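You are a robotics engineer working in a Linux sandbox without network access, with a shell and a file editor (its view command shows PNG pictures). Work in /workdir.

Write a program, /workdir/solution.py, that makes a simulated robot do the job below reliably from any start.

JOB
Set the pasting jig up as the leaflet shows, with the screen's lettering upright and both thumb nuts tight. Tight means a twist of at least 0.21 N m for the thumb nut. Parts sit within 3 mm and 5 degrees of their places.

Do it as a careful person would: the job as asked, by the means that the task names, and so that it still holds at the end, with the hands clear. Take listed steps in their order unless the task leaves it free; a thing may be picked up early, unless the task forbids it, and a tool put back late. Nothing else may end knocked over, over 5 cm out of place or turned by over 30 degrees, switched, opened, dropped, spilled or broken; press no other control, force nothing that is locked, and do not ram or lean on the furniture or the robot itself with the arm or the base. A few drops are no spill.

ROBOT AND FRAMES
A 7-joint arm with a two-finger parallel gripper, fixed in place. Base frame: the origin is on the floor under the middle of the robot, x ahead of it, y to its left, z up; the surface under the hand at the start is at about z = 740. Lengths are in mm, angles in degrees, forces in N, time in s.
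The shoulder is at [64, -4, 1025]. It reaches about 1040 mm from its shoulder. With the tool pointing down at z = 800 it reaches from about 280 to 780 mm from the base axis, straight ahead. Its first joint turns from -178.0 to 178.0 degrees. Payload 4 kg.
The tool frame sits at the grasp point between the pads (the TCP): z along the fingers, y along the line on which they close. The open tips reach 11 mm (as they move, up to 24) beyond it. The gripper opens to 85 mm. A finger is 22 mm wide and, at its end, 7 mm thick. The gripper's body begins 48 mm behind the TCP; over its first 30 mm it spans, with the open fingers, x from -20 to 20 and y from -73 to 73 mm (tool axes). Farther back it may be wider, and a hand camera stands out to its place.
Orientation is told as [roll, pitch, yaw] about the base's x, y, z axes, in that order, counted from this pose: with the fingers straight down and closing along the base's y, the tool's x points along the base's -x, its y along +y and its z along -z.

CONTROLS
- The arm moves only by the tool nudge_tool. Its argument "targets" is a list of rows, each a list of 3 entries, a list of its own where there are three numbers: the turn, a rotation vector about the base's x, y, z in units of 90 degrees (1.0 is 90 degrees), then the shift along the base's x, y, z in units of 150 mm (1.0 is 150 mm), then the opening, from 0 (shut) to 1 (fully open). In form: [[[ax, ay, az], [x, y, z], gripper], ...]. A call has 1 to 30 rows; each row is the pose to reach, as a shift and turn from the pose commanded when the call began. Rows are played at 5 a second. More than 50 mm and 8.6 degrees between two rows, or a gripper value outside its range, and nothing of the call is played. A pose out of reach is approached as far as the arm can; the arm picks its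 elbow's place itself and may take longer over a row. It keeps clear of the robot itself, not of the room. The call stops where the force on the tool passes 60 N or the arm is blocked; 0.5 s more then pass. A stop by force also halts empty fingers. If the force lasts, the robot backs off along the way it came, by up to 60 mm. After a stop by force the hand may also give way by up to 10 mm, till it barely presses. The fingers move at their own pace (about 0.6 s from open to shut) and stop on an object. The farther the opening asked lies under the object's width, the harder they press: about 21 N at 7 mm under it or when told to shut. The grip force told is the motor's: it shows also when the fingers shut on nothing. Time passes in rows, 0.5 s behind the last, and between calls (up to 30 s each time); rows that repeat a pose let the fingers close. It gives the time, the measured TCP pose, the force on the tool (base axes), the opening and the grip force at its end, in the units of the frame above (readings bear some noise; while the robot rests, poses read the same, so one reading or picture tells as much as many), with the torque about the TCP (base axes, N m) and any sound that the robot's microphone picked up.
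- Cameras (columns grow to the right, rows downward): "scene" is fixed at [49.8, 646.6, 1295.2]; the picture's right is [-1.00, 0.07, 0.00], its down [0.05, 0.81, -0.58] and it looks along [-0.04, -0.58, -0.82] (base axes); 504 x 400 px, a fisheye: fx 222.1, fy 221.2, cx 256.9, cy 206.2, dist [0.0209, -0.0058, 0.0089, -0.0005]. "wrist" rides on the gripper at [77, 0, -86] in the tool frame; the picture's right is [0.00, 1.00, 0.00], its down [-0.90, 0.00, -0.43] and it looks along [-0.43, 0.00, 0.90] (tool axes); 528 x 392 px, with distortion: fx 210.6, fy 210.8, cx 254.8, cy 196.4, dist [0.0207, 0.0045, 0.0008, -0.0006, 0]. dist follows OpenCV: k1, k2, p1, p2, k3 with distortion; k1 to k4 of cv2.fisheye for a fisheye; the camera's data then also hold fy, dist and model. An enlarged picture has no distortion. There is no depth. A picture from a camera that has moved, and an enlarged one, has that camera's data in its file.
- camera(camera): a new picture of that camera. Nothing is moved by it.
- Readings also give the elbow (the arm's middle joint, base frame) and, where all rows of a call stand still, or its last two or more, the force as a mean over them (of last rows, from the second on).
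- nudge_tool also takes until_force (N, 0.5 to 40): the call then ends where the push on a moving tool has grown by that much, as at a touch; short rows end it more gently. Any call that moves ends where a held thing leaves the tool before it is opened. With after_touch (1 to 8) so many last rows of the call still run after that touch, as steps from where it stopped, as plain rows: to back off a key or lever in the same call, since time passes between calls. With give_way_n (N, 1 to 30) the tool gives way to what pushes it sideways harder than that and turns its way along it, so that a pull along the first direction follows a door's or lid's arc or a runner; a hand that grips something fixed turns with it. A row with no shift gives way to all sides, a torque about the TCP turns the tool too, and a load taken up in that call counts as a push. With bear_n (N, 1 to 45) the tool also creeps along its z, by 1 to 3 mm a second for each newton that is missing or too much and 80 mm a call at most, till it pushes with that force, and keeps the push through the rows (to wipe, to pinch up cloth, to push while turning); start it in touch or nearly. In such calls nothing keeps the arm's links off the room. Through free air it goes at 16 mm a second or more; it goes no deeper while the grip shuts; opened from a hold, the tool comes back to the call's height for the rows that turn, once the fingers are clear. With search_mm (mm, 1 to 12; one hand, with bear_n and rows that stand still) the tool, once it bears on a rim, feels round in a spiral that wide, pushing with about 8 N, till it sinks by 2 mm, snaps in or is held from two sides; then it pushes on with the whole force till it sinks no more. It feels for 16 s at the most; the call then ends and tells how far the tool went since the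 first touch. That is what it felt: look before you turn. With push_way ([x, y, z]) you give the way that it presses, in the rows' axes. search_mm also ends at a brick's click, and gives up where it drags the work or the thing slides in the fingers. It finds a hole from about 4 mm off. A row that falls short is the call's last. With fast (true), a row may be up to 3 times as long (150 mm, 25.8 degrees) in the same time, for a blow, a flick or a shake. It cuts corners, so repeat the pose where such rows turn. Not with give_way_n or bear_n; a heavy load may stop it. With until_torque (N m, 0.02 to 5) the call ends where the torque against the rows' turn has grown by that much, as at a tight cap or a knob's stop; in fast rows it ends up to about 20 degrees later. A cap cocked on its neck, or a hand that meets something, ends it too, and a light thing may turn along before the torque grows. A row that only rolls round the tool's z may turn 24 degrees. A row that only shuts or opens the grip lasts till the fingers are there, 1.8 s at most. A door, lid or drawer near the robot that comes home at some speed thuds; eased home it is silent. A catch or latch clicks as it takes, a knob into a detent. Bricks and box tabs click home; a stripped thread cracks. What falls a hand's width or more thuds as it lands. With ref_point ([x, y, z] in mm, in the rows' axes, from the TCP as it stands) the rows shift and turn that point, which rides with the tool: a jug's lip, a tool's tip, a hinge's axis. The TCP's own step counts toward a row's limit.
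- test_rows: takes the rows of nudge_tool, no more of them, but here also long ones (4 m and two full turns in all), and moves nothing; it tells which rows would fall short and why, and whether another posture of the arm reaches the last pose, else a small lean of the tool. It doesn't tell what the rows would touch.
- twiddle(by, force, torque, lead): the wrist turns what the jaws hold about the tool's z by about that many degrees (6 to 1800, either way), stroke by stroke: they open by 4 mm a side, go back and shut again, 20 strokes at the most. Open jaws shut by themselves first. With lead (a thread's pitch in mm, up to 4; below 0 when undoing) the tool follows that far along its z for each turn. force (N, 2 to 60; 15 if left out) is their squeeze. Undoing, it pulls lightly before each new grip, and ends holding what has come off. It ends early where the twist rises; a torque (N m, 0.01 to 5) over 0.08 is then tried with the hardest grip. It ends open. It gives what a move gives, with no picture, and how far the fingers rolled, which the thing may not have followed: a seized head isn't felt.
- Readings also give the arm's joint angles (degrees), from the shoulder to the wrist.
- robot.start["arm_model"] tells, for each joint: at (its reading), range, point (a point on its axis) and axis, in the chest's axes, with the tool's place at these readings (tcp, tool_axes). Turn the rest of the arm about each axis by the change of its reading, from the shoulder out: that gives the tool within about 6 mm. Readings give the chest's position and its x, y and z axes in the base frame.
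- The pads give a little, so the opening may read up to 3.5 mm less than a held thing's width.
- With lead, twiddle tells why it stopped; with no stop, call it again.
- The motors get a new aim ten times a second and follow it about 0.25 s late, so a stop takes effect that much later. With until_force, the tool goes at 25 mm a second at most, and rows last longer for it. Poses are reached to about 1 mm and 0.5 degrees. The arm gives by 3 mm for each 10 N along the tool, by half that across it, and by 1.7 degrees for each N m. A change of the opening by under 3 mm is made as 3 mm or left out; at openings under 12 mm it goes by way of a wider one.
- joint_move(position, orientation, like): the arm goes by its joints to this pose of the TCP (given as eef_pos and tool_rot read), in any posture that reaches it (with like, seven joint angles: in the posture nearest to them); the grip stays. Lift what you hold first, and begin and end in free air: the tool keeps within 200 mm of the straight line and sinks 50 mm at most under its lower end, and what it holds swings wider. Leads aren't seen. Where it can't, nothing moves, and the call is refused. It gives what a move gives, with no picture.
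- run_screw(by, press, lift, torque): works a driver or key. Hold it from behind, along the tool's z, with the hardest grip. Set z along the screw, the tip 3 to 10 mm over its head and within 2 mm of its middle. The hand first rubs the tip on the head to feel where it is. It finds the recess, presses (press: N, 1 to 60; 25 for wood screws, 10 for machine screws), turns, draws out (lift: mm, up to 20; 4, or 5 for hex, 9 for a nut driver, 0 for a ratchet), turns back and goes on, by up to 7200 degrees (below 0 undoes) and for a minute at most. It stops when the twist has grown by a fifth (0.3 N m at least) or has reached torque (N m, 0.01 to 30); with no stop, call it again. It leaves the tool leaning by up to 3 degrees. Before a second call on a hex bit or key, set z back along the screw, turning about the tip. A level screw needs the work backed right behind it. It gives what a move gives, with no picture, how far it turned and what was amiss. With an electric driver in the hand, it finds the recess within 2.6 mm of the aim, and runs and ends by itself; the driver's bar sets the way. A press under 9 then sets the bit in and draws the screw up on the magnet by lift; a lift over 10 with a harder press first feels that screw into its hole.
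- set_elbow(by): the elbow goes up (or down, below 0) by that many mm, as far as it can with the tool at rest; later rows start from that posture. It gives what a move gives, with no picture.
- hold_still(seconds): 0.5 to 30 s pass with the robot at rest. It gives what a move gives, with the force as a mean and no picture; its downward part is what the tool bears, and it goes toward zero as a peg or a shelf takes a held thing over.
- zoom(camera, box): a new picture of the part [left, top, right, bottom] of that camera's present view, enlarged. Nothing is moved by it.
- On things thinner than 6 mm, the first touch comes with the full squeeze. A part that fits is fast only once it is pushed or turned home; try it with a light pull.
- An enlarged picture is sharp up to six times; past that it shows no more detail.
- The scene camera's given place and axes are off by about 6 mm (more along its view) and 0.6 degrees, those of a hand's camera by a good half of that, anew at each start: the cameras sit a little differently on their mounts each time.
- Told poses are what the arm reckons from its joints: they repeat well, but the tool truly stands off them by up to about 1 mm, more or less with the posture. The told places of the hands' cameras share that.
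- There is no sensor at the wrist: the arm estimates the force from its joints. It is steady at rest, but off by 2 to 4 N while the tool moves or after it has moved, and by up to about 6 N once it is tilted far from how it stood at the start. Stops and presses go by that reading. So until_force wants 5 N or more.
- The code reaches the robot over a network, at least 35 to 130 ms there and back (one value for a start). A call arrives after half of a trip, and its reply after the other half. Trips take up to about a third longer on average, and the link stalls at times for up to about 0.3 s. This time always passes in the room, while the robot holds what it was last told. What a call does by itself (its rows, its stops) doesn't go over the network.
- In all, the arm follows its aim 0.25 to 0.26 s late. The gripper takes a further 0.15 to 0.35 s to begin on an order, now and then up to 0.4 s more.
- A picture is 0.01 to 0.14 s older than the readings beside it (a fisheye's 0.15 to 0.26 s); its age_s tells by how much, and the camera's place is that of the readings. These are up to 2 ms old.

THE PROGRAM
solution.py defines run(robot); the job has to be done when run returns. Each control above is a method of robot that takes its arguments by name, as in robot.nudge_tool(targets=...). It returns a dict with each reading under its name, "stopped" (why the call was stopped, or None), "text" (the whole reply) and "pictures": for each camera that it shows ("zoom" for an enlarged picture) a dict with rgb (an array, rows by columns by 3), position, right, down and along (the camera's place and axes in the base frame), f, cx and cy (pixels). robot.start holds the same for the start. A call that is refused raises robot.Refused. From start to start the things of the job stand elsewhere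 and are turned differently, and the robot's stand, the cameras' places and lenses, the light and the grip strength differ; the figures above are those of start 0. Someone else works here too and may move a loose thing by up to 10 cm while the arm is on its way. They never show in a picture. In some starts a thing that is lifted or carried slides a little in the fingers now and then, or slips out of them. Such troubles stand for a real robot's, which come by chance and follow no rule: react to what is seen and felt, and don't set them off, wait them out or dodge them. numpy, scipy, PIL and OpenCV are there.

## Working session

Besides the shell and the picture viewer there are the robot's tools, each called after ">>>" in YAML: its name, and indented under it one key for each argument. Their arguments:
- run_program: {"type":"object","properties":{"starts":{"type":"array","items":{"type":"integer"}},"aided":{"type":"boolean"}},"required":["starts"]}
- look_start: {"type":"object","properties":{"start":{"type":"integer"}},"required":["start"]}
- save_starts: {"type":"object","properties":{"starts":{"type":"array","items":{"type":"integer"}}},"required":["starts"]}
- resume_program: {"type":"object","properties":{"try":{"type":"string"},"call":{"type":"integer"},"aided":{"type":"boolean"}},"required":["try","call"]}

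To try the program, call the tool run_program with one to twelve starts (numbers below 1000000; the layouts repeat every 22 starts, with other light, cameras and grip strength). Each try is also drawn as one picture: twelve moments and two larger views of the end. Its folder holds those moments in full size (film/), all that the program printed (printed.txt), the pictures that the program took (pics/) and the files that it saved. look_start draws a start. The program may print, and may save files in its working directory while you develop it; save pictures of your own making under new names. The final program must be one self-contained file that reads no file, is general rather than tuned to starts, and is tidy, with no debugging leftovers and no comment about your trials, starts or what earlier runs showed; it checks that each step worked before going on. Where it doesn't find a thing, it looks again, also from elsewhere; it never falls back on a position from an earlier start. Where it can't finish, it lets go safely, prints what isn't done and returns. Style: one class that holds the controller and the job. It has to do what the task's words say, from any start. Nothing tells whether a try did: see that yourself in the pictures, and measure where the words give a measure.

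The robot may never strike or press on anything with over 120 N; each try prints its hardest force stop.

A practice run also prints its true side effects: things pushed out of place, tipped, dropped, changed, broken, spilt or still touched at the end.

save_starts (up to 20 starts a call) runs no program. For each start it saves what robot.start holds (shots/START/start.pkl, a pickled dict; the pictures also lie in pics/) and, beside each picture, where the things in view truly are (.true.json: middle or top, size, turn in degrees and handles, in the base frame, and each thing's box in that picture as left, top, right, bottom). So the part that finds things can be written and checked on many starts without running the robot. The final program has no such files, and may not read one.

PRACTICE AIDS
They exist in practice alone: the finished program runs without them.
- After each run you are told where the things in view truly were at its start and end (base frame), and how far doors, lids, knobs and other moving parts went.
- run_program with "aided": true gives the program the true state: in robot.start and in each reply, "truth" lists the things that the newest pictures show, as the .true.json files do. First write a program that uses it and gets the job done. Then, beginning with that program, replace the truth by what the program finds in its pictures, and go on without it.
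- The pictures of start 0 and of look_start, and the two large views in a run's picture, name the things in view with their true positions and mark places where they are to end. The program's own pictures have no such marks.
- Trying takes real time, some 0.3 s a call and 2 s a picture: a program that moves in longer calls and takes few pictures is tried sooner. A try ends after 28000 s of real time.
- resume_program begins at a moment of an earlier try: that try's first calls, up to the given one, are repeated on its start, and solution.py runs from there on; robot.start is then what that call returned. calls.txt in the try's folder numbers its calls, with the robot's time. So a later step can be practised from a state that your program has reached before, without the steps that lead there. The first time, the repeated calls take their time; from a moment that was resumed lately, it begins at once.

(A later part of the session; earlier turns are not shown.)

```bash
cd /workdir && cat src/d_plan.py
```

```text
# ---------------------------------------------------------------------------- planning

def round_grips(z, width, period):
    return [((0, 0, z), flat(yaw=yaw)[:3, 0], width, 0) for yaw in range(0, 180, period)]


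def wall_grips(x, y, z, wall):
    return [((side * x, 0, z), (1, 0, 0), wall, 12) for side in (1, -1)] + \
           [((0, side * y, z), (0, 1, 0), wall, 0) for side in (1, -1)]


# A point that the pads must cover, the line on which they close, the width there, and a penalty.
GRIPS = {
    "chalkboard": wall_grips(75, 52.5, 15, 10),
    "screen": wall_grips(65.8, 43.3, 23.5, 7),
    "peg": round_grips(44, 16, 15) + [((0, 0, 34), (0, 1, 0), 16, 0), ((0, 0, 25), (0, 0, 1), 50, 30)],
    "clamp": [((0, 0, 32), (0, 1, 0), 22, 0), ((14.35, 0, 37), (1, 0, 0), 52.7, 25),
              ((0, 0, 18), (1, 0, 0), 24, 20), ((0, 0, 21), (0, 0, 1), 42, 20)],
    "nut": round_grips(10.5, 28, 36) + [((0, 0, 8), (0, 0, 1), 16, 20)],
    "squeegee": [((0, 0, 50), (0, 1, 0), 9, 0), *(((0, y, 50), (1, 0, 0), 70, 25 + 5 * abs(y)) for y in (0, 3, -3))],
}
CLEAR_HEIGHT = BENCH + 90.0
CARRY_ROOM = 17.0
STAND_OFF = 45.0
NUT_RANGE = 705.0
JIG_GYRATION = 115.0


@functools.lru_cache(maxsize=None)
def hand_balls(opening):
    """Fingers, gripper, camera and wrist as points with radii, in tool axes."""
    tip, half = fingertip(opening), opening / 2
    side = [(x, half + out * (7 + back / 5), tip - back, 0)
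            for x in np.linspace(-11, 11, 5) for out in (0, 0.5, 1) for back in (0, 5, 10, 16, 24, 32, 40)]
    side += [(x, half + out, z, 14) for x in (-6, 6) for out, z in ((14, tip - 52), (20, -66))] + [(0, 28, -72, 24)]
    core = [(0, 0, -70, 22), (0, 0, -105, 38), (0, 0, -140, 38), (82, 0, -97, 32)]
    core += [(0, 0, z, 47) for z in (-190, -230, -270, -310)]
    return np.vstack([side, np.multiply(side, [1, -1, 1, 1]), core])


def clearance(tool, opening, things):
    """The least room between hand or forearm and the bench or any of the things."""
    balls, wrist = hand_balls(round(opening)), wrist_of(tool)
    forearm = wrist + np.outer([0.3, 0.6], elbow_of(wrist) - wrist)
    room = gap_to(things, np.vstack([apply(tool, balls[:, :3]), forearm]))
    return float((room - [*balls[:, 3], 55, 55]).min())


def backed(tool, by):
    return tool @ pose((0, 0, -by))


def lifted(tool, opening, load=None):
    """The pose straight above in which hand and load, given by points on it, pass over all parts."""
    balls = hand_balls(round(opening))
    lowest = (apply(tool, balls[:, :3])[:, 2] - balls[:, 3]).min()
    if load is not None:
        lowest = min(lowest, apply(tool, load)[:, 2].min())
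    return shifted(tool, UP * max(0.0, CLEAR_HEIGHT - lowest))


def between(a, b, step, turn=8.0):
    """Poses from a to b, rolling the way that keeps the last joint in its range."""
    (lean_a, yaw_a, roll_a), (lean_b, yaw_b, roll_b) = posture(a), posture(b)
    yaw_b = yaw_a + roll_b - roll_a + wrap(yaw_b - roll_b - yaw_a + roll_a)
    shift = b[:3, 3] - a[:3, 3]
    count = 1 + int(max(np.linalg.norm(shift) / step, (abs(yaw_b - yaw_a) + np.linalg.norm(lean_b - lean_a)) / turn))
    return [tool_pose(a[:3, 3] + shift * t, lean_a + (lean_b - lean_a) * t, yaw_a + (yaw_b - yaw_a) * t)
            for t in np.arange(1, count + 1) / count]


def leeway(tool, opening, things, load):
    """The least room round the hand and its load, if it has one."""
    room = clearance(tool, opening, things)
    return room if load is None else min(room, gap_to(things, apply(tool, load)).min())


def skimming(poses, start, goal, opening, things, load):
    """The poses let down near to what lies beneath them, so that a part that slips has not far to fall."""
    heights = np.array([p[2, 3] for p in poses])
    for i, p in enumerate(poses):
        while leeway(shifted(p, UP * (heights[i] - 4 - p[2, 3])), opening, things, load) > CARRY_ROOM:
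            heights[i] -= 4
    heights[[0, -1]] = np.maximum(heights[[0, -1]], (start[2, 3], goal[2, 3]))
    rows = np.abs(np.subtract.outer(range(len(poses)), range(len(poses))))
    heights = (heights - 20.0 * np.maximum(rows - 1, 0)).max(axis=1)
    return [shifted(p, UP * (height - p[2, 3])) for p, height in zip(poses, heights)]


def route(start, goal, opening, things, load=None):
    """Poses that lead up and across till over the goal, drawn in toward the robot where something is in the way."""
    choices, ends = [], [lifted(end, opening, load) for end in (start, goal)]
    for inward, rise in ((0, 0), (70, 0), (150, 0), (70, 100), (150, 200), (250, 100)):
        stops = [shifted(end, unit((SHOULDER - end[:3, 3]) * [1, 1, 0]) * inward + UP * rise) for end in ends]
        stops = [ends[0], *stops, ends[1]]
        across = [ends[0]] + [p for a, b in zip(stops, stops[1:]) if np.abs(a - b).max() > 1e-3
                              for p in between(a, b, 40.0 if load is None else 25.0)]
        room = min([leeway(p, opening, things, load) for p in across] + [12.0])
        choices.append((room - 8 * (not all(reachable(p, REACH + 10, 178) for p in across)), across))
        if choices[-1][0] >= 12:
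            break
    across = max(choices, key=lambda choice: choice[0])[1]
    if load is not None:
        across = skimming(across, start, goal, opening, things, load)
    return [*between(start, across[0], 12.0), *across, across[-1]]


def strain(tool):
    """A penalty for tilt, roll and stretch; infinite out of reach."""
    tilt = angle_between(tool[:3, 2], -UP)
    if tilt > 76 or not reachable(tool, REACH + 7):
        return np.inf
    stretch = np.linalg.norm(wrist_of(tool) - SHOULDER)
    return (0.3 * tilt + tilt ** 2 / 150 + max(0, abs(posture(tool)[2]) - 60) ** 2 / 250
            + max(0, stretch - 680) ** 2 / 70)


def alike(kind, place):
    """The poses, turned about its own z, in which a thing is just the same."""
    return [place @ flat(yaw=yaw) for yaw in range(0, 360, max(15, LOOKS[kind][2]))]


def holds(kind):
    """All ways for the pads to lie on a thing, swung about the line between them: pose, width and penalty."""
    for (point, axis, width, penalty), flip, swing in itertools.product(GRIPS[kind], (1, -1), range(0, 360, 5)):
        closing = flip * np.array(axis, float)
        ahead = -UP if abs(closing[2]) < 0.5 else np.array([1.0, 0.0, 0.0])
        grip = frame(np.cross(closing, ahead), closing, ahead, point) @ pose(turn=(0, swing, 0))
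        camera = apply(grip, CAMERA + (0, 0, 6 - fingertip(width)))
        overhead = max(0.0, 28 - angle_between(camera - SHAPES[kind].centre, UP))
        yield grip, width, penalty + (2 if kind == "squeegee" else 1) * overhead


def grasps(thing, goals, others):
    """Plans to take a thing and set it down in one of the goal poses, the least strained first."""
    shape, kind = SHAPES[thing.kind], thing.kind
    turns = [np.eye(4)] + [pose((0, 0, 2 * shape.centre[2]), (0, 180, 0))] * (kind == "peg")
    places, ways = [thing.pose @ turn for turn in turns] + list(goals), list(holds(kind))
    depths = list(itertools.product((12, 9, 6.5, 5, 3.5), (0, 6, -6), (7, 4)))

    def hand(way, sink, aside, gap):
        grip, width, _ = ways[way]
        return grip @ pose((aside, 0, sink - fingertip(width))), width, min(width + 2 * gap, FULL_OPENING)

    @functools.lru_cache(maxsize=None)
    def effort(place, way):
        return strain(places[place] @ hand(way, 6, 0, 0)[0])

    @functools.lru_cache(maxsize=None)
    def room(place, way, depth):
        tool, width, opening = hand(way, *depth)
        at = places[place] @ tool
        stops = at, lifted(at, width, apply(inverse(tool), shape.corners)), backed(at, STAND_OFF)
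        if not all(reachable(stop, REACH + 8, 160) for stop in stops):
            return 0.0
        return grasp_room(kind, places[place], tool, width, opening, others)

    options = sorted((ways[way][2] + effort(start, way) + effort(goal, way), start, goal, way)
                     for start in range(len(turns)) for way in range(len(ways)) if np.isfinite(effort(start, way))
                     for goal in range(len(turns), len(places)) if np.isfinite(effort(goal, way)))
    queue = [(cost + 12 - sink + abs(aside) + 2 * (7 - gap), False, *option, (sink, aside, gap))
             for cost, *option in options[:3000] for sink, aside, gap in depths]
    heapq.heapify(queue)
    offered = set()
    while queue:
        cost, checked, start, goal, way, depth = heapq.heappop(queue)
        if (start, goal, way) in offered:
            continue
        if checked:
            offered.add((start, goal, way))
            tool, width, opening = hand(way, *depth)
            yield Record(cost=cost, thing=thing, turned=turns[start], tool=tool, width=width, opening=opening,
                         goal=places[goal], take=places[start] @ tool, put=places[goal] @ tool)
        elif room(start, way, depth) > 1.2 and room(goal, way, depth) > 1.2:
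            least = min(room(start, way, depth), room(goal, way, depth))
            heapq.heappush(queue, (cost + 3 * max(0.0, 4 - least), True, start, goal, way, depth))


def grasp_room(kind, place, tool, width, opening, others):
    """The least room that the hand has while it comes to a thing, shuts and lifts."""
    itself, at = Record(kind=kind, pose=place), place @ tool
    room = min(clearance(at, width, others), clearance(at @ pose((0, 0, fingertip(width) - fingertip(opening))),
                                                       opening, [*others, itself]))
    for back in (15, 30, STAND_OFF):
        if room > 1.2:
            room = min(room, clearance(backed(at, back), opening, [*others, itself]),
                       clearance(shifted(at, UP * 1.5 * back), width, others))
    return room


def surface(kind):
    """Points all over a thing."""
    shape = SHAPES[kind]
    return np.vstack([shape.corners, shape.edges[::3, :3], *(points[:150] for points in shape.skin.values())])


def room_for(kind, place, others):
    """The least distance between a thing in this pose and the others."""
    body = apply(place, surface(kind))
    return min((distance_to(SHAPES[t.kind], apply(inverse(t.pose), body)).min() for t in others), default=np.inf)


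def stagings(thing, goals, spots, others):
    """Plans that set a thing down on a free spot of the bench, upright or else so that it can be stood up next."""
    def places(spot, down):
        if thing.kind == "squeegee" and down[2] == -1:
            return []
        every = [flat(*spot, BENCH, yaw) @ resting(thing.kind, down) for yaw in range(0, 360, 30)]
        return [place for place in every
                if room_for(thing.kind, place, others) > 20 and misplaced(thing.kind, thing.pose, place) > 20]

    free = [spot for spot in spots if gap_to(others, np.array([[*spot, BENCH + 40]]))[0] > 30]
    free.sort(key=lambda spot: abs(range_of([*spot, 0]) - 500) + 0.3 * np.linalg.norm(spot - thing.pose[:2, 3]))
    for down, spot in itertools.product([-UP, *LOOKS[thing.kind][3][:2]], free[:4]):
        upright = places(spot, -UP) or goals
        rests = [place for place in places(spot, down)
                 if down[2] == -1 or any(grasps(Record(kind=thing.kind, pose=place), upright, others))]
        yield from itertools.islice(grasps(thing, rests, others), 8)


def corner_first(slot, end):
    """Poses that take the squeegee into a slot: one corner in, along to the slot's end, then the other corner."""
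    corner = np.array([35.0 * end, 0.0, 0.0])
    return [slot @ pose(corner + (end * along, 0, height), (0, end * swing, 0)) @ pose(-corner)
            for along, height, swing in ((-2.5, 18, 8), (-2.5, 10, 8), (1.8, 10, 8), (1.8, 8, 0), (0.5, 5, 0))]


def range_of(point):
    return np.linalg.norm((point - SHOULDER)[:2])


def plan_pull(jig, home, stud, others):
    """Poses through which the jig slides when one stud is pulled into reach of the upright hand.

    Of the ways to pull, the one is taken that keeps the jig nearest its home and off other things.
    """
    choices = []
    for aside in range(-60, 61, 10):
        path = [jig]
        while range_of(apply(path[-1], stud)) > NUT_RANGE - 5:
            arm = path[-1][:3, :3] @ stud
            pull = 3 * flat(yaw=aside)[:3, :3] @ unit((SHOULDER - apply(path[-1], stud)) * [1, 1, 0])
            turn = np.cross(arm, pull)[2] / (arm[:2] @ arm[:2] + JIG_GYRATION ** 2)
            path.append(flat(*(path[-1][:3, 3] + pull - turn * np.cross(UP, arm)),
                             heading(path[-1][:3, 0]) + np.degrees(turn)))
        strayed = max(np.linalg.norm((path[-1] - home)[:2, 3]) / 50, abs(turn_between(home, path[-1])[2]) / 30)
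        crowded = max(0.0, 8 - min(room_for("jig", place, others) for place in path[::-3]))
        choices.append((strayed + 10 * max(0.0, strayed - 0.85) + 0.05 * crowded, path))
    return min(choices, key=lambda choice: choice[0])[1]


def twisting_grip(nut, others):
    """The tool pose along a nut's axis that leaves the hand the most room for its strokes."""
    position = apply(nut, UP * (fingertip(28) + 3.0))
    outward = heading(position - SHOULDER) + 180

    def room(roll):
        return min(20.0, *(clearance(backed(tool_pose(position, (0, 0, 0), outward + roll + stroke), 30), 44, others)
                           for stroke in range(-150, 151, 30)))

    return tool_pose(position, (0, 0, 0), outward + max((30, 0, 60, -30, 90, -60, 120), key=room))


def misplaced(kind, place, seat):
    """How far a thing is from where it should be: its farthest corner, or the ends of its axis or handle."""
    points = {"peg": [(0, 0, 0), (0, 0, 50)], "nut": [(0, 0, 0), (0, 0, 16)],
              "squeegee": [(-35, 0, 42), (35, 0, 42)]}.get(kind, SHAPES[kind].corners)
    return np.linalg.norm(apply(place, points) - apply(seat, points), axis=1).max()


def apart(a, b):
    """How far two tool poses are from each other, a degree counting like 1.5 mm."""
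    return max(np.linalg.norm((a - b)[:3, 3]), 1.5 * np.linalg.norm(turn_between(a, b)))
```

```bash
cd /workdir && sed -n 1,330p src/e_robot.py
```

```text
# ---------------------------------------------------------------------------- the job

# The leaflet's steps: the part, its pose on the jig, and the heights over that pose at which it
# has to pass a rim or find a hole.
SEATS = [
    Record(name="chalkboard", kind="chalkboard", pose=flat(0, NEST_Y, PLATE), entries=[8]),
    Record(name="right stop peg", kind="peg", pose=flat(HOLE[0], HOLE[1], 6), entries=[34, 14]),
    Record(name="left stop peg", kind="peg", pose=flat(-HOLE[0], HOLE[1], 6), entries=[34, 14]),
    Record(name="screen", kind="screen", pose=flat(0, NEST_Y, PLATE + 4), entries=[16]),
    Record(name="right toe clamp", kind="clamp", pose=flat(STUD[0], STUD[1], PLATE, 180), entries=[54]),
    Record(name="left toe clamp", kind="clamp", pose=flat(-STUD[0], STUD[1], PLATE), entries=[54]),
    Record(name="right thumb nut", kind="nut", pose=flat(STUD[0], STUD[1], 62), entries=[12]),
    Record(name="left thumb nut", kind="nut", pose=flat(-STUD[0], STUD[1], 62), entries=[12]),
    Record(name="squeegee", kind="squeegee", pose=flat(0, SLOT_Y, 6), entries=[14]),
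]
NEEDED = {"screen": 1, "chalkboard": 1, "squeegee": 1, "clamp": 2, "nut": 2, "peg": 2}
THREAD_LENGTH, THREAD_PITCH, TWIST = 6.0, 1.0, 0.3
NUT_OPENING = 44.0
AT_SLOT_SIDE = pose((0, 1.0, 0), (-2.5, 0, 0))
TOUCH = 7.0
TOLERANCE = 3.0
MOST_ATTEMPTS = 12


class JigSetter:
    """Drives the robot through the leaflet's steps. A step that fails raises RuntimeError."""

    def __init__(self, robot):
        self.robot = robot
        self.things, self.spots, self.tried, self.mirages = [], [], [], []
        self.jig = self.home = self.held = self.wood = self.last_seen = None
        self.opening, self.mount = FULL_OPENING, np.eye(4)
        self.note(robot.start)
        self.lens = make_view(robot.start["pictures"]["wrist"], self.mount, 1.0, None)
        self.lens_on_tool = inverse(self.tool) @ self.lens.eye

    # ------------------------------------------------------------------------ what is where

    def others(self, thing):
        return [other for other in self.things if other is not thing]

    def all(self, kind):
        return [thing for thing in self.things if thing.kind == kind]

    def add(self, kind, place):
        self.things.append(Record(kind=kind, pose=place, seat=None, tight=False))
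        return self.things[-1]

    def forget(self, thing):
        self.things, self.last_seen = self.others(thing), middle(thing)

    def missing(self):
        return [kind for kind, count in NEEDED.items() if len(self.all(kind)) < count]

    def part_in(self, seat):
        return next((thing for thing in self.things if thing.seat is seat), None)

    def done(self, seat):
        part = self.part_in(seat)
        return part is not None and (seat.kind != "nut" or part.tight)

    def shift_jig(self, place):
        change = place @ inverse(self.jig.pose)
        for thing in self.things:
            if thing.seat or thing is self.jig:
                thing.pose = squared(change @ thing.pose)

    # ------------------------------------------------------------------------ moving

    def note(self, reply):
        turn = Rotation.from_euler("xyz", reply["tool_rot"], degrees=True).as_rotvec(degrees=True)
        self.tool = pose(reply["eef_pos"], turn) @ FINGERS_DOWN
        self.width, self.elbow = reply["gripper_width"], reply["elbow"]
        if self.held:
            self.held.pose = self.tool @ self.held.grip
        return reply

    def rows(self, poses):
        """The poses as rows for the robot, with turns that run on smoothly past a half turn."""
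        rows, last = [], np.zeros(3)
        for p in poses:
            turn = turn_between(self.tool, p)
            last = min(turn, turn - 360 * unit(turn), key=lambda way: np.linalg.norm(way - last))
            rows.append([(last / 90).tolist(), ((p - self.tool)[:3, 3] / 150).tolist(), self.opening / FULL_OPENING])
        return rows

    def play(self, poses, **guards):
        """Moves the tool through the poses; tells whether nothing stopped it."""
        for first in range(0, len(poses), 20):
            reply = self.note(self.robot.nudge_tool(targets=self.rows(poses[first:first + 20]), **guards))
            if self.held and self.width < max(self.held.width - 6, 3):
                lost, self.held = self.held, None
                self.forget(lost)
                raise RuntimeError(f"the {lost.kind} slipped out of the fingers")
            if reply["stopped"] or (first + 20 < len(poses) and self.off(poses[first + 19]) > 8):
                return False
        return True

    def off(self, goal):
        return apart(self.tool, goal)

    def glide(self, goal, step, **guards):
        return self.play(between(self.tool, goal, step, min(step / 2, 8.0)), **guards)

    def settle(self, goal, within=0.5):
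        for _ in range(3):
            if self.off(goal) > within:
                self.play([*between(self.tool, goal, 5.0, 3.0), goal])

    def set_jaws(self, opening):
        self.opening = opening
        self.play([self.tool])

    def load(self):
        return apply(self.held.grip, surface(self.held.kind)) if self.held else None

    def rise(self):
        above = lifted(self.tool, self.width)
        if self.off(above) > 3:
            self.glide(above, 12.0)

    def hover(self, goal, opening=FULL_OPENING):
        """Goes over the top of all things till it is above a pose; empty jaws take the opening on the way."""
        for _ in range(3):
            if not self.held:
                self.rise()
            sag = elbow_of(wrist_of(self.tool))[2] - self.elbow[2]
            if sag > 40:
                self.note(self.robot.set_elbow(by=float(sag)))
            if not self.held:
                self.opening = opening
            poses = route(self.tool, goal, self.width if self.held else opening, self.others(self.held), self.load())
            self.play(poses)
            if self.off(poses[-1]) < 4:
                return
        raise RuntimeError("the arm did not get to where it was sent")

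    def travel(self, goal, opening=FULL_OPENING):
        """Goes above a pose and feels its way down to it."""
        self.hover(goal, opening)
        if self.off(goal) > 4 and (not self.glide(goal, 5.0, until_force=2 * TOUCH) or self.off(goal) > 5):
            raise RuntimeError("something is in the hand's way")

    # ------------------------------------------------------------------------ looking

    def snap(self, point, half):
        """An enlarged picture that shows at least this far round the point."""
        lens = self.lens
        lens.eye = self.tool @ self.lens_on_tool
        extent = lens.size * np.clip(half / pixel_size(lens, point) / lens.size[1], 1 / 12, 1 / 2)
        centre = np.clip(project(lens, point), extent, lens.size - extent)
        reply = self.robot.zoom(camera="wrist", box=np.r_[centre - extent, centre + extent].tolist())
        picture = reply["pictures"]["zoom"]
        wood = wood_colour(picture["rgb"][::4, ::4]) if self.wood is None else self.wood
        return make_view(picture, self.mount, wood, (fingers(round(self.width)), self.tool))

    def face(self, point, distance, roll=0.0):
        """Takes the camera to this distance from the point; tells whether there is such a place."""
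        for tool in viewpoints(point, distance, roll):
            if clearance(tool, FULL_OPENING, self.others(self.held)) > 25:
                self.hover(tool)
                return True
        return False

    def look(self, point, distance, half, roll=0.0, aside=0.0):
        """A list with one picture from over the point or beside it, or with none if the hand can't go there."""
        across = np.cross(UP, unit((point - SHOULDER) * [1, 1, 0]))
        return [self.snap(point, half)] if self.face(point + aside * across, distance, roll) else []

    def find_jig(self):
        ahead = heading(self.tool[:3, 3] - SHOULDER)
        for distance, swing in itertools.product((600, 450), (0, -35, 35, -70, 70)):
            point = apply(flat(*SHOULDER[:2], BENCH, ahead + swing), (distance, 0, 0))
            for view in self.look(point, 500, 390):
                for found in detect(view, "jig", point, 480, []):
                    if found.edges > 0.72 and found.share > 0.5:
                        self.wood = wood_colour(pick_round(view, found.pose[:3, 3], 260))
                        self.jig = self.add("jig", levelled(found.pose))
                        return
        raise RuntimeError("the jig is not to be seen")

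    def find_leaflet(self):
        """The leaflet stands behind the jig, in the way of hand and camera."""
        facing = self.jig.pose
        if facing[:3, 1] @ (facing[:3, 3] - SHOULDER) < 0:
            facing = facing @ flat(yaw=180)
        for roll in (0, 50, -50):
            for view in self.look(apply(facing, (0, 230, 60)), 520, 400, roll):
                found = best_fit(view, "leaflet", [facing @ flat(0, 250, 0, yaw) for yaw in range(-28, 29, 7)],
                                 220, self.things)
                if found.edges > 0.55:
                    self.add("leaflet", found.pose)
                    return
        raise RuntimeError("the leaflet is not to be seen")

    def calibrate(self):
        """Learns how the camera sits on the hand from pictures of the jig that have to agree."""
        stands = ((300, 0, 170), (300, 0, -170), (300, 90, 0), (205, 90, 0), (205, -90, 0), (300, -90, 0))
        views = [view for distance, roll, aside in stands
                 for view in self.look(apply(self.jig.pose, UP * PLATE), distance, 180, roll, aside)]
        place, mount = agreement(views, "jig", self.jig.pose)
        if sum(judge(corrected(view, mount), "jig", place).edges > 0.7 for view in views) < max(3, len(views) - 1):
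            raise RuntimeError("the pictures of the jig do not agree")
        self.jig.pose, self.mount = place, self.mount @ mount

    def take_stock(self, views, centre, span, fallen=False, leaning=False):
        """Adds the missing parts that the pictures show round the centre."""
        for kind in self.missing():
            if kind == "squeegee":
                rest = [thing for thing in self.things if thing.kind != "holder"]
                for found in identify(views, "squeegee in its holder", centre, span, rest)[:1]:
                    self.things = rest
                    self.add("holder", found.pose)
                    self.add("squeegee", shifted(found.pose, UP * HOLDER_FLOOR))
            wanted = NEEDED[kind] - len(self.all(kind))
            finds = identify(views, kind, centre, span, self.things, fallen) if wanted else []
            if leaning and sum(found.edges > 0.9 for found in finds) < wanted:
                finds += identify(views, kind, apply(self.jig.pose, UP * (PLATE + 3)), 150, self.things, True)
                empty = [self.jig.pose @ seat.pose for seat in SEATS if seat.kind == kind and not self.part_in(seat)]
                finds += identify_leaning(views, kind, centre, span, self.things, empty)
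            finds = [found for found in finds if sum(np.linalg.norm(middle(found) - at) < 12 for at in self.mirages) < 2]
            for found in convincing(finds)[:wanted]:
                self.add(kind, found.pose)

    def search_near(self, point):
        """Looks from three sides for missing parts near a point, however they have come to lie."""
        point = np.array([*point[:2], BENCH])
        views = [view for aside in (130, 0, -130) for view in self.look(point, 270, 170, aside / 4, aside)]
        if views:
            self.take_stock(views, point, 190, fallen=True, leaning=True)

    def search(self):
        """Finds the missing parts: where one was last seen, then round the jig from high up and from close by."""
        fallen, jig = self.last_seen is not None, self.jig.pose[:3, 3]
        if fallen:
            self.search_near(self.last_seen)
        wide = [(-170, -270), (-170, 0), (-170, 270), (150, 270), (150, 0), (150, -270)]
        close = [(x, y * side) for x, side in ((-220, 1), (-20, -1), (180, 1)) for y in (-340, -115, 115, 340)]
        for stands, distance, half, roll in ((wide, 430, 280, 0), (close, 290, 200, 35)):
            if self.missing():
                points = apply(flat(*jig, heading(jig - SHOULDER)), np.pad(stands, ((0, 0), (0, 1))))
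                self.take_stock([view for point in points for view in self.look(point, distance, half, roll)],
                                jig, 520, fallen)
        if self.missing():
            self.search_near(jig)

    def locate_jig(self, views, spans=(0, 25)):
        """Follows the jig, and all that sits on it, in pictures of which the first is the widest."""
        before = self.jig.pose
        for span in spans:
            start = levelled(before)
            if span:
                turns = sorted(range(-span // 3, span // 3 + 1, 4), key=abs)
                start = best_fit(views[0], "jig", [start @ flat(yaw=yaw) for yaw in turns], span, []).pose
            self.shift_jig(start)
            others = self.others(self.jig)
            self.shift_jig(refine(views, "jig", start, (3, 3, 0.7, 0.15, 0.15, 1.5), others, 7.0)[0])
            if judge(views[0], "jig", self.jig.pose, others).edges > 0.7:
                return True
        self.shift_jig(before)
        return False

    def follow_jig(self, views):
        """Tells whether the pictures show the jig near its known place; if not, finds it from higher up."""
        if self.locate_jig(views):
            return True
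        for roll in (0, 60, -60):
            views = self.look(middle(self.jig), 400, 280, roll)
            if views and self.locate_jig(views, (0, 130)):
                self.home = self.jig.pose
                return False
        raise RuntimeError("the jig is not to be seen")

    def locate_part(self, thing, view):
        """Follows a loose part in a close picture; tells whether it is still there."""
        kind, others = thing.kind, self.others(thing)
        on_bench = apply(thing.pose, SHAPES[kind].corners)[:, 2].min() < BENCH + 2
        spread = (2, 2, 0.3 if on_bench else 1, 0.2, 0.2, 4)
        fit = best_fit(view, kind, spins(kind, thing.pose), 7, others, spread)
        if fit.edges < 0.85:
            turned = [flat(*middle(thing), yaw) @ pose(-middle(thing)) @ thing.pose for yaw in range(-24, 25, 6)]
            moved = best_fit(view, kind, turned, 24, others, spread)
            fit = moved if moved.edges > max(fit.edges + 0.05, 0.75) else fit
        if fit.edges < 0.65 or fit.colour < 0.15:
            return False
        thing.pose = right_way_round(view, fit.pose, others) if kind == "screen" else fit.pose
        return True

    def locate_held(self):
        """Measures how the part sits in the fingers."""
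        held = self.held
        fit = fit_in_hand(self.snap(middle(held), 1.4 * SHAPES[held.kind].radius), held.kind, held.pose, self.tool)
        if fit.edges > 0.65:
            held.pose, held.grip = fit.pose, inverse(self.tool) @ fit.pose

    def inspect(self, thing):
        """Looks whether a part sits in its seat, if need be from another side; if not, it counts as lost."""
        seat, kind, others = thing.seat, thing.kind, self.others(thing)
        spread = (0.7, 0.7, 3 if kind == "nut" else 0.5, 2 if kind == "squeegee" else 0.5, 0.5, 3)
        for roll in (None, 0, 60):
            if roll is not None:
                self.face(middle(thing), 190, roll)
            close = self.snap(middle(thing), SHAPES[kind].radius + 20)
            if self.follow_jig([self.snap(middle(self.jig), 150), close]):
                fit = best_fit(close, kind, spins(kind, thing.pose), 5, others, spread, self.jig.pose)
                place = right_way_round(close, fit.pose, others) if kind == "screen" else fit.pose
                if fit.edges > 0.72 and fit.colour > 0.12 and self.astray(seat, place) < TOLERANCE:
                    thing.pose = place
                    return
        self.forget(thing)
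        raise RuntimeError(f"the {seat.name} does not sit in its place")

    def astray(self, seat, place):
        """How far a part is from its seat; a nut may be anywhere on its thread."""
        goal = self.jig.pose @ seat.pose
        if seat.kind == "nut":
            goal = shifted(goal, UP * np.clip((place - goal)[2, 3], 0, THREAD_LENGTH))
        return min(misplaced(seat.kind, place, same) for same in alike(seat.kind, goal))

    # ------------------------------------------------------------------------ handling

    def untried(self, plan):
        return all(max(apart(plan.take, old.take), apart(plan.put, old.put)) > 20 for old in self.tried)

    def within_reach(self, plan):
        """Asks the robot whether its arm can follow a plan without meeting its limits or its body."""
        here, take, put = (lifted(tool, plan.opening) for tool in (self.tool, plan.take, plan.put))
        stops = [self.tool, here, take, plan.take, take, put, plan.put]
```

```bash
cd /workdir && sed -n 330,620p src/e_robot.py
```

```text
        stops = [self.tool, here, take, plan.take, take, put, plan.put]
        poses = [p for a, b in zip(stops, stops[1:]) for p in between(a, b, 250.0, 45.0)]
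        return "would fall short" not in self.robot.test_rows(targets=self.rows(poses))

    def choose(self, seat):
        """A new plan to bring a part to its seat, or else to a spot from which that can be done; and which it is."""
        loose = [thing for thing in self.all(seat.kind) if not thing.seat]
        if not loose:
            raise RuntimeError(f"no {seat.kind} is to be seen")
        goals = alike(seat.kind, self.jig.pose @ seat.pose)
        direct = heapq.merge(*(grasps(thing, goals, self.others(thing)) for thing in loose), key=lambda plan: plan.cost)
        staged = (plan for thing in loose for plan in stagings(thing, goals, self.spots, self.others(thing)))
        doubtful = []
        for plans in (direct, staged):
            for plan in itertools.islice(filter(self.untried, plans), 32):
                if self.within_reach(plan):
                    return plan, plans is direct
                doubtful.append((plan, plans is direct))
        if doubtful:
            return doubtful[0]
        self.tried = []
        self.forget(loose[0])
        raise RuntimeError(f"the hand cannot take the {seat.kind} where it lies")

    def grasp(self, plan):
        """Goes to a part, looks whether it is as planned for, and shuts the fingers on it."""
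        thing = plan.thing
        planned = thing.pose
        self.tried.append(plan)
        self.travel(backed(plan.take, STAND_OFF), plan.opening)
        if not self.locate_part(thing, self.snap(middle(thing), SHAPES[thing.kind].radius + 25)):
            self.mirages.append(middle(thing))
            self.forget(thing)
            raise RuntimeError(f"the {thing.kind} is not where it was")
        if misplaced(thing.kind, thing.pose, planned) > 6:
            raise RuntimeError(f"the {thing.kind} lies otherwise than planned for")
        at = thing.pose @ plan.turned @ plan.tool
        self.glide(backed(at, 25), 8.0)
        if self.glide(at, 2.5, until_force=TOUCH + 2):
            self.settle(at, 0.8)
            self.set_jaws(0.0)
            if abs(self.width + 1 - plan.width) < 3.5:
                thing.planned_tool, thing.grip, thing.width = plan.tool, inverse(plan.tool), self.width
                thing.origin, self.held = thing.pose @ plan.turned, thing
                return
        self.release(plan.opening)
        self.forget(thing)
        raise RuntimeError(f"the fingers did not get round the {thing.kind}")

    def release(self, opening):
        """Lets the arm come to rest, lets the part settle between barely open fingers, opens and backs away."""
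        self.play([self.tool] * 2)
        if self.held:
            self.held = None
            self.set_jaws(max(self.width + 3.5, 12.0))
        self.set_jaws(max(opening, self.opening))
        self.glide(backed(self.tool, STAND_OFF), 6.0)

    def carrying(self, place, height):
        """The tool pose that holds the part this high over a place."""
        return shifted(place, UP * height) @ inverse(self.held.grip)

    def height_over(self, place):
        return (self.held.pose - place)[2, 3]

    def lower(self, place, height):
        """Lowers the part gently to a height over its place; tells whether it got there untouched."""
        return self.glide(self.carrying(place, height), 1.5, until_force=TOUCH)

    def press_home(self, place, entry, rest):
        """Lowers the part till it rests this high over its place, feeling round if it bears on the entry."""
        self.lower(place, rest - 2.5)
        if self.height_over(place) > entry - 3:
            self.play([self.tool] * 3, bear_n=9, search_mm=4, push_way=[0, 0, -1])
        if rest + 2 < self.height_over(place) < entry - 2:
            self.glide(shifted(self.tool, UP * (rest - 2.5 - self.height_over(place))), 1.5, until_force=TOUCH + 4)

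    def slot_in(self, slot):
        """Stands the squeegee in a slot, against one side, since its edge is too narrow to stand on."""
        ways = [[self.carrying(place, 0) for place in corner_first(slot, end)] for end in (1, -1)]
        stops = [self.tool, *min(ways, key=lambda way: strain(way[0])), self.carrying(slot @ AT_SLOT_SIDE, 2)]
        if self.play([p for a, b in zip(stops, stops[1:]) for p in [*between(a, b, 2.0, 2.0), b]], until_force=2 * TOUCH):
            self.lower(slot @ AT_SLOT_SIDE, -2.5)

    def can_carry(self, place):
        tool = self.carrying(place, 0)
        return reachable(tool, REACH + 12, 172) and clearance(tool, self.width, self.others(self.held)) > -1

    def put_down(self, place):
        """Sets the held part down: in this pose if the way it is held allows, else by touch."""
        thing = self.held
        planned = place @ thing.planned_tool
        self.hover(planned)
        self.locate_held()
        goal = self.carrying(place, 0) if self.can_carry(place) else planned
        self.travel(shifted(goal, UP * 20))
        if thing.kind == "squeegee" and place[2, 2] > 0.99 and self.can_carry(place):
            self.slot_in(place)
        elif self.glide(shifted(goal, UP * -2), 1.5, until_force=TOUCH) and self.off(goal) > 5:
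            raise RuntimeError(f"the {thing.kind} cannot be set down there")
        as_planned = misplaced(thing.kind, thing.pose, place) < TOLERANCE
        self.release(self.width + 10)
        if as_planned:
            thing.pose = place
        else:
            self.forget(thing)

    def let_go(self):
        """Sets the held part down on whatever lies beneath it."""
        thing = self.held
        self.glide(shifted(self.tool, UP * (BENCH - apply(self.tool, self.load())[:, 2].min())), 3.0, until_force=TOUCH)
        self.release(self.width + 10)
        self.forget(thing)

    def line_up(self, base, on_base, height):
        """Looks and corrects till the part hangs this high over its place on the base, a part or the jig."""
        for _ in range(5):
            self.locate_held()
            views = [self.snap(middle(self.jig), 150)]
            if SHAPES[self.held.kind].radius < 50:
                views.append(self.snap(apply(base.pose @ on_base, UP * min(height, 30)), 50))
            if not self.follow_jig(views):
                return False
            if base is not self.jig:
                base.pose = refine(views, base.kind, base.pose, (1.5, 1.5, 0.4, 0.1, 0.1, 1), self.others(base), 4.0)[0]
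            if not self.can_carry(base.pose @ on_base):
                raise RuntimeError(f"the {self.held.kind} has to be taken anew")
            goal = self.carrying(base.pose @ on_base, height)
            if self.off(goal) < 1.2:
                break
            drop = (self.tool - goal)[2, 3]
            if drop > 3:
                self.settle(shifted(goal, UP * drop), 1.5)
                self.glide(goal, 3.0, until_force=TOUCH + 2)
            else:
                self.settle(goal)
        return True

    def insert(self, seat, goal):
        """Brings the held part home in its seat, or a nut to the start of its thread."""
        base = self.all("chalkboard")[0] if seat.kind == "screen" else self.jig
        on_base = inverse(self.jig.pose) @ goal
        if seat.kind == "screen":
            on_base = flat(z=4, yaw=0 if base.pose[:3, 0] @ goal[:3, 0] > 0 else 180)
        rest = THREAD_LENGTH if seat.kind == "nut" else 0.0
        for _ in range(4):
            self.hover(self.carrying(base.pose @ on_base, seat.entries[0] + 15))
            if not all(self.line_up(base, on_base, entry + 4) for entry in seat.entries):
                continue
            place = base.pose @ on_base
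            if seat.kind == "squeegee":
                self.slot_in(place)
            else:
                self.press_home(place, seat.entries[-1], rest)
            if self.height_over(place) < rest + (6 if seat.kind == "squeegee" else 2):
                return shifted(place, UP * rest)
            self.glide(shifted(self.tool, UP * (seat.entries[0] + 10 - self.height_over(place))), 4.0)
        raise RuntimeError(f"the {seat.name} does not go in")

    def draw_in(self, stud):
        """Slides the jig, by the clamp on this stud, till the upright hand can reach the stud's nut."""
        clamp = min(self.all("clamp"), key=lambda thing: np.linalg.norm(thing.pose[:3, 3] - apply(self.jig.pose, stud)))
        loose = [thing for thing in self.others(self.jig) if not thing.seat]
        path = plan_pull(self.jig.pose, self.home, stud, loose)
        plan = next(filter(self.untried, grasps(clamp, [clamp.pose], self.others(clamp))), None)
        if not plan:
            raise RuntimeError("the hand cannot take hold of the jig")
        self.grasp(plan)
        self.held, hold = None, inverse(self.jig.pose) @ self.tool
        slid = self.play([place @ hold for place in path[1:]], until_force=25)
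        self.shift_jig(levelled(self.tool @ inverse(hold)))
        seat, clamp.seat = clamp.seat, None
        clamp.pose = self.tool @ clamp.grip
        if self.locate_jig([self.snap(middle(self.jig), 150)]):
            turn = turn_between(clamp.pose, self.jig.pose @ seat.pose)[2]
            self.settle(flat(*clamp.pose[:3, 3], turn) @ pose(-clamp.pose[:3, 3]) @ self.tool)
        clamp.pose, clamp.seat = self.jig.pose @ seat.pose, seat
        self.release(plan.opening)
        self.inspect(clamp)
        if not slid:
            raise RuntimeError("the jig does not slide")

    def tighten(self, nut):
        """Runs a nut down its stud till it stops the wrist with the full twist, twice running."""
        stops = 0
        for _ in range(10):
            seat = self.jig.pose @ nut.seat.pose
            left = np.clip((nut.pose - seat)[2, 3], 0, THREAD_LENGTH + 1)
            if stops > 1 and left < 1.5:
                nut.tight = True
                return
            grip = twisting_grip(shifted(seat, UP * left), self.others(nut))
            self.travel(backed(grip, 25), NUT_OPENING)
            if self.glide(grip, 2.5, until_force=TOUCH + 2):
                self.settle(grip)
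                reply = self.note(self.robot.twiddle(by=900, lead=THREAD_PITCH, force=15, torque=TWIST))
                nut.pose = shifted(seat, UP * max(0.0, left + (self.tool - grip)[2, 3]))
                stops = stops + 1 if "torque" in (reply["stopped"] or "") else 0
            self.release(NUT_OPENING)
            self.inspect(nut)
        raise RuntimeError(f"the {nut.seat.name} does not come tight")

    # ------------------------------------------------------------------------ the steps

    def survey(self):
        """Finds the jig, the leaflet and the parts."""
        self.things = []
        self.find_jig()
        self.find_leaflet()
        self.calibrate()
        self.search()
        self.home = self.jig.pose
        self.spots = [middle(thing)[:2] for thing in self.things if thing.kind in NEEDED]

    def advance(self, seat):
        """Does the next thing that this seat needs."""
        if seat.kind in self.missing():
            self.search()
        for thing in self.all(seat.kind):
            if not thing.seat and not self.part_in(seat) and self.astray(seat, thing.pose) < TOLERANCE:
                thing.seat = seat
                self.face(middle(thing), 190)
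                return self.inspect(thing)
        if seat.kind == "nut" and range_of(apply(self.jig.pose, seat.pose[:3, 3])) > NUT_RANGE:
            return self.draw_in(seat.pose[:3, 3] * [1, 1, 0])
        if self.part_in(seat):
            return self.tighten(self.part_in(seat))
        plan, direct = self.choose(seat)
        self.grasp(plan)
        self.glide(shifted(self.tool, UP * 20), 4.0)
        if not direct:
            return self.put_down(plan.goal)
        place = self.insert(seat, plan.goal)
        self.release(plan.opening)
        plan.thing.pose, plan.thing.seat = place, seat
        return self.inspect(plan.thing)

    def review(self):
        """Looks once more at the parts that no other one holds down."""
        for thing in list(self.things):
            if thing.seat and thing.kind in ("peg", "nut", "squeegee"):
                self.face(middle(thing), 190)
                self.inspect(thing)

    def attempt(self, step, *arguments):
        """Runs a step and tells whether it worked; if not, a held part goes back to where it was taken."""
        try:
            step(*arguments)
            return True
        except (RuntimeError, self.robot.Refused) as trouble:
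            print(trouble)
        if self.held and step == self.put_down:
            self.attempt(self.let_go)
        elif self.held and step != self.let_go:
            self.attempt(self.put_down, self.held.origin)
        return False

    def withdraw(self):
        """Takes the hand away from the work."""
        self.rise()
        if self.jig:
            self.look(middle(self.jig), 300, 150)

    def run(self):
        attempts, reviewed = {seat.name: 0 for seat in SEATS}, False
        working = any(self.attempt(self.survey) for _ in range(3))
        while working and not reviewed and not self.held:
            seat = next((seat for seat in SEATS if not self.done(seat)), None)
            name = seat.name if seat else "review"
            attempts[name] = attempts.get(name, 0) + 1
            working = attempts[name] <= MOST_ATTEMPTS
            if working and seat:
                self.attempt(self.advance, seat)
            elif working:
                reviewed = self.attempt(self.review)
        self.attempt(self.withdraw)
        for seat in SEATS:
            if not self.done(seat):
                print(f"not done: the {seat.name}")


def run(robot):
    JigSetter(robot).run()
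```

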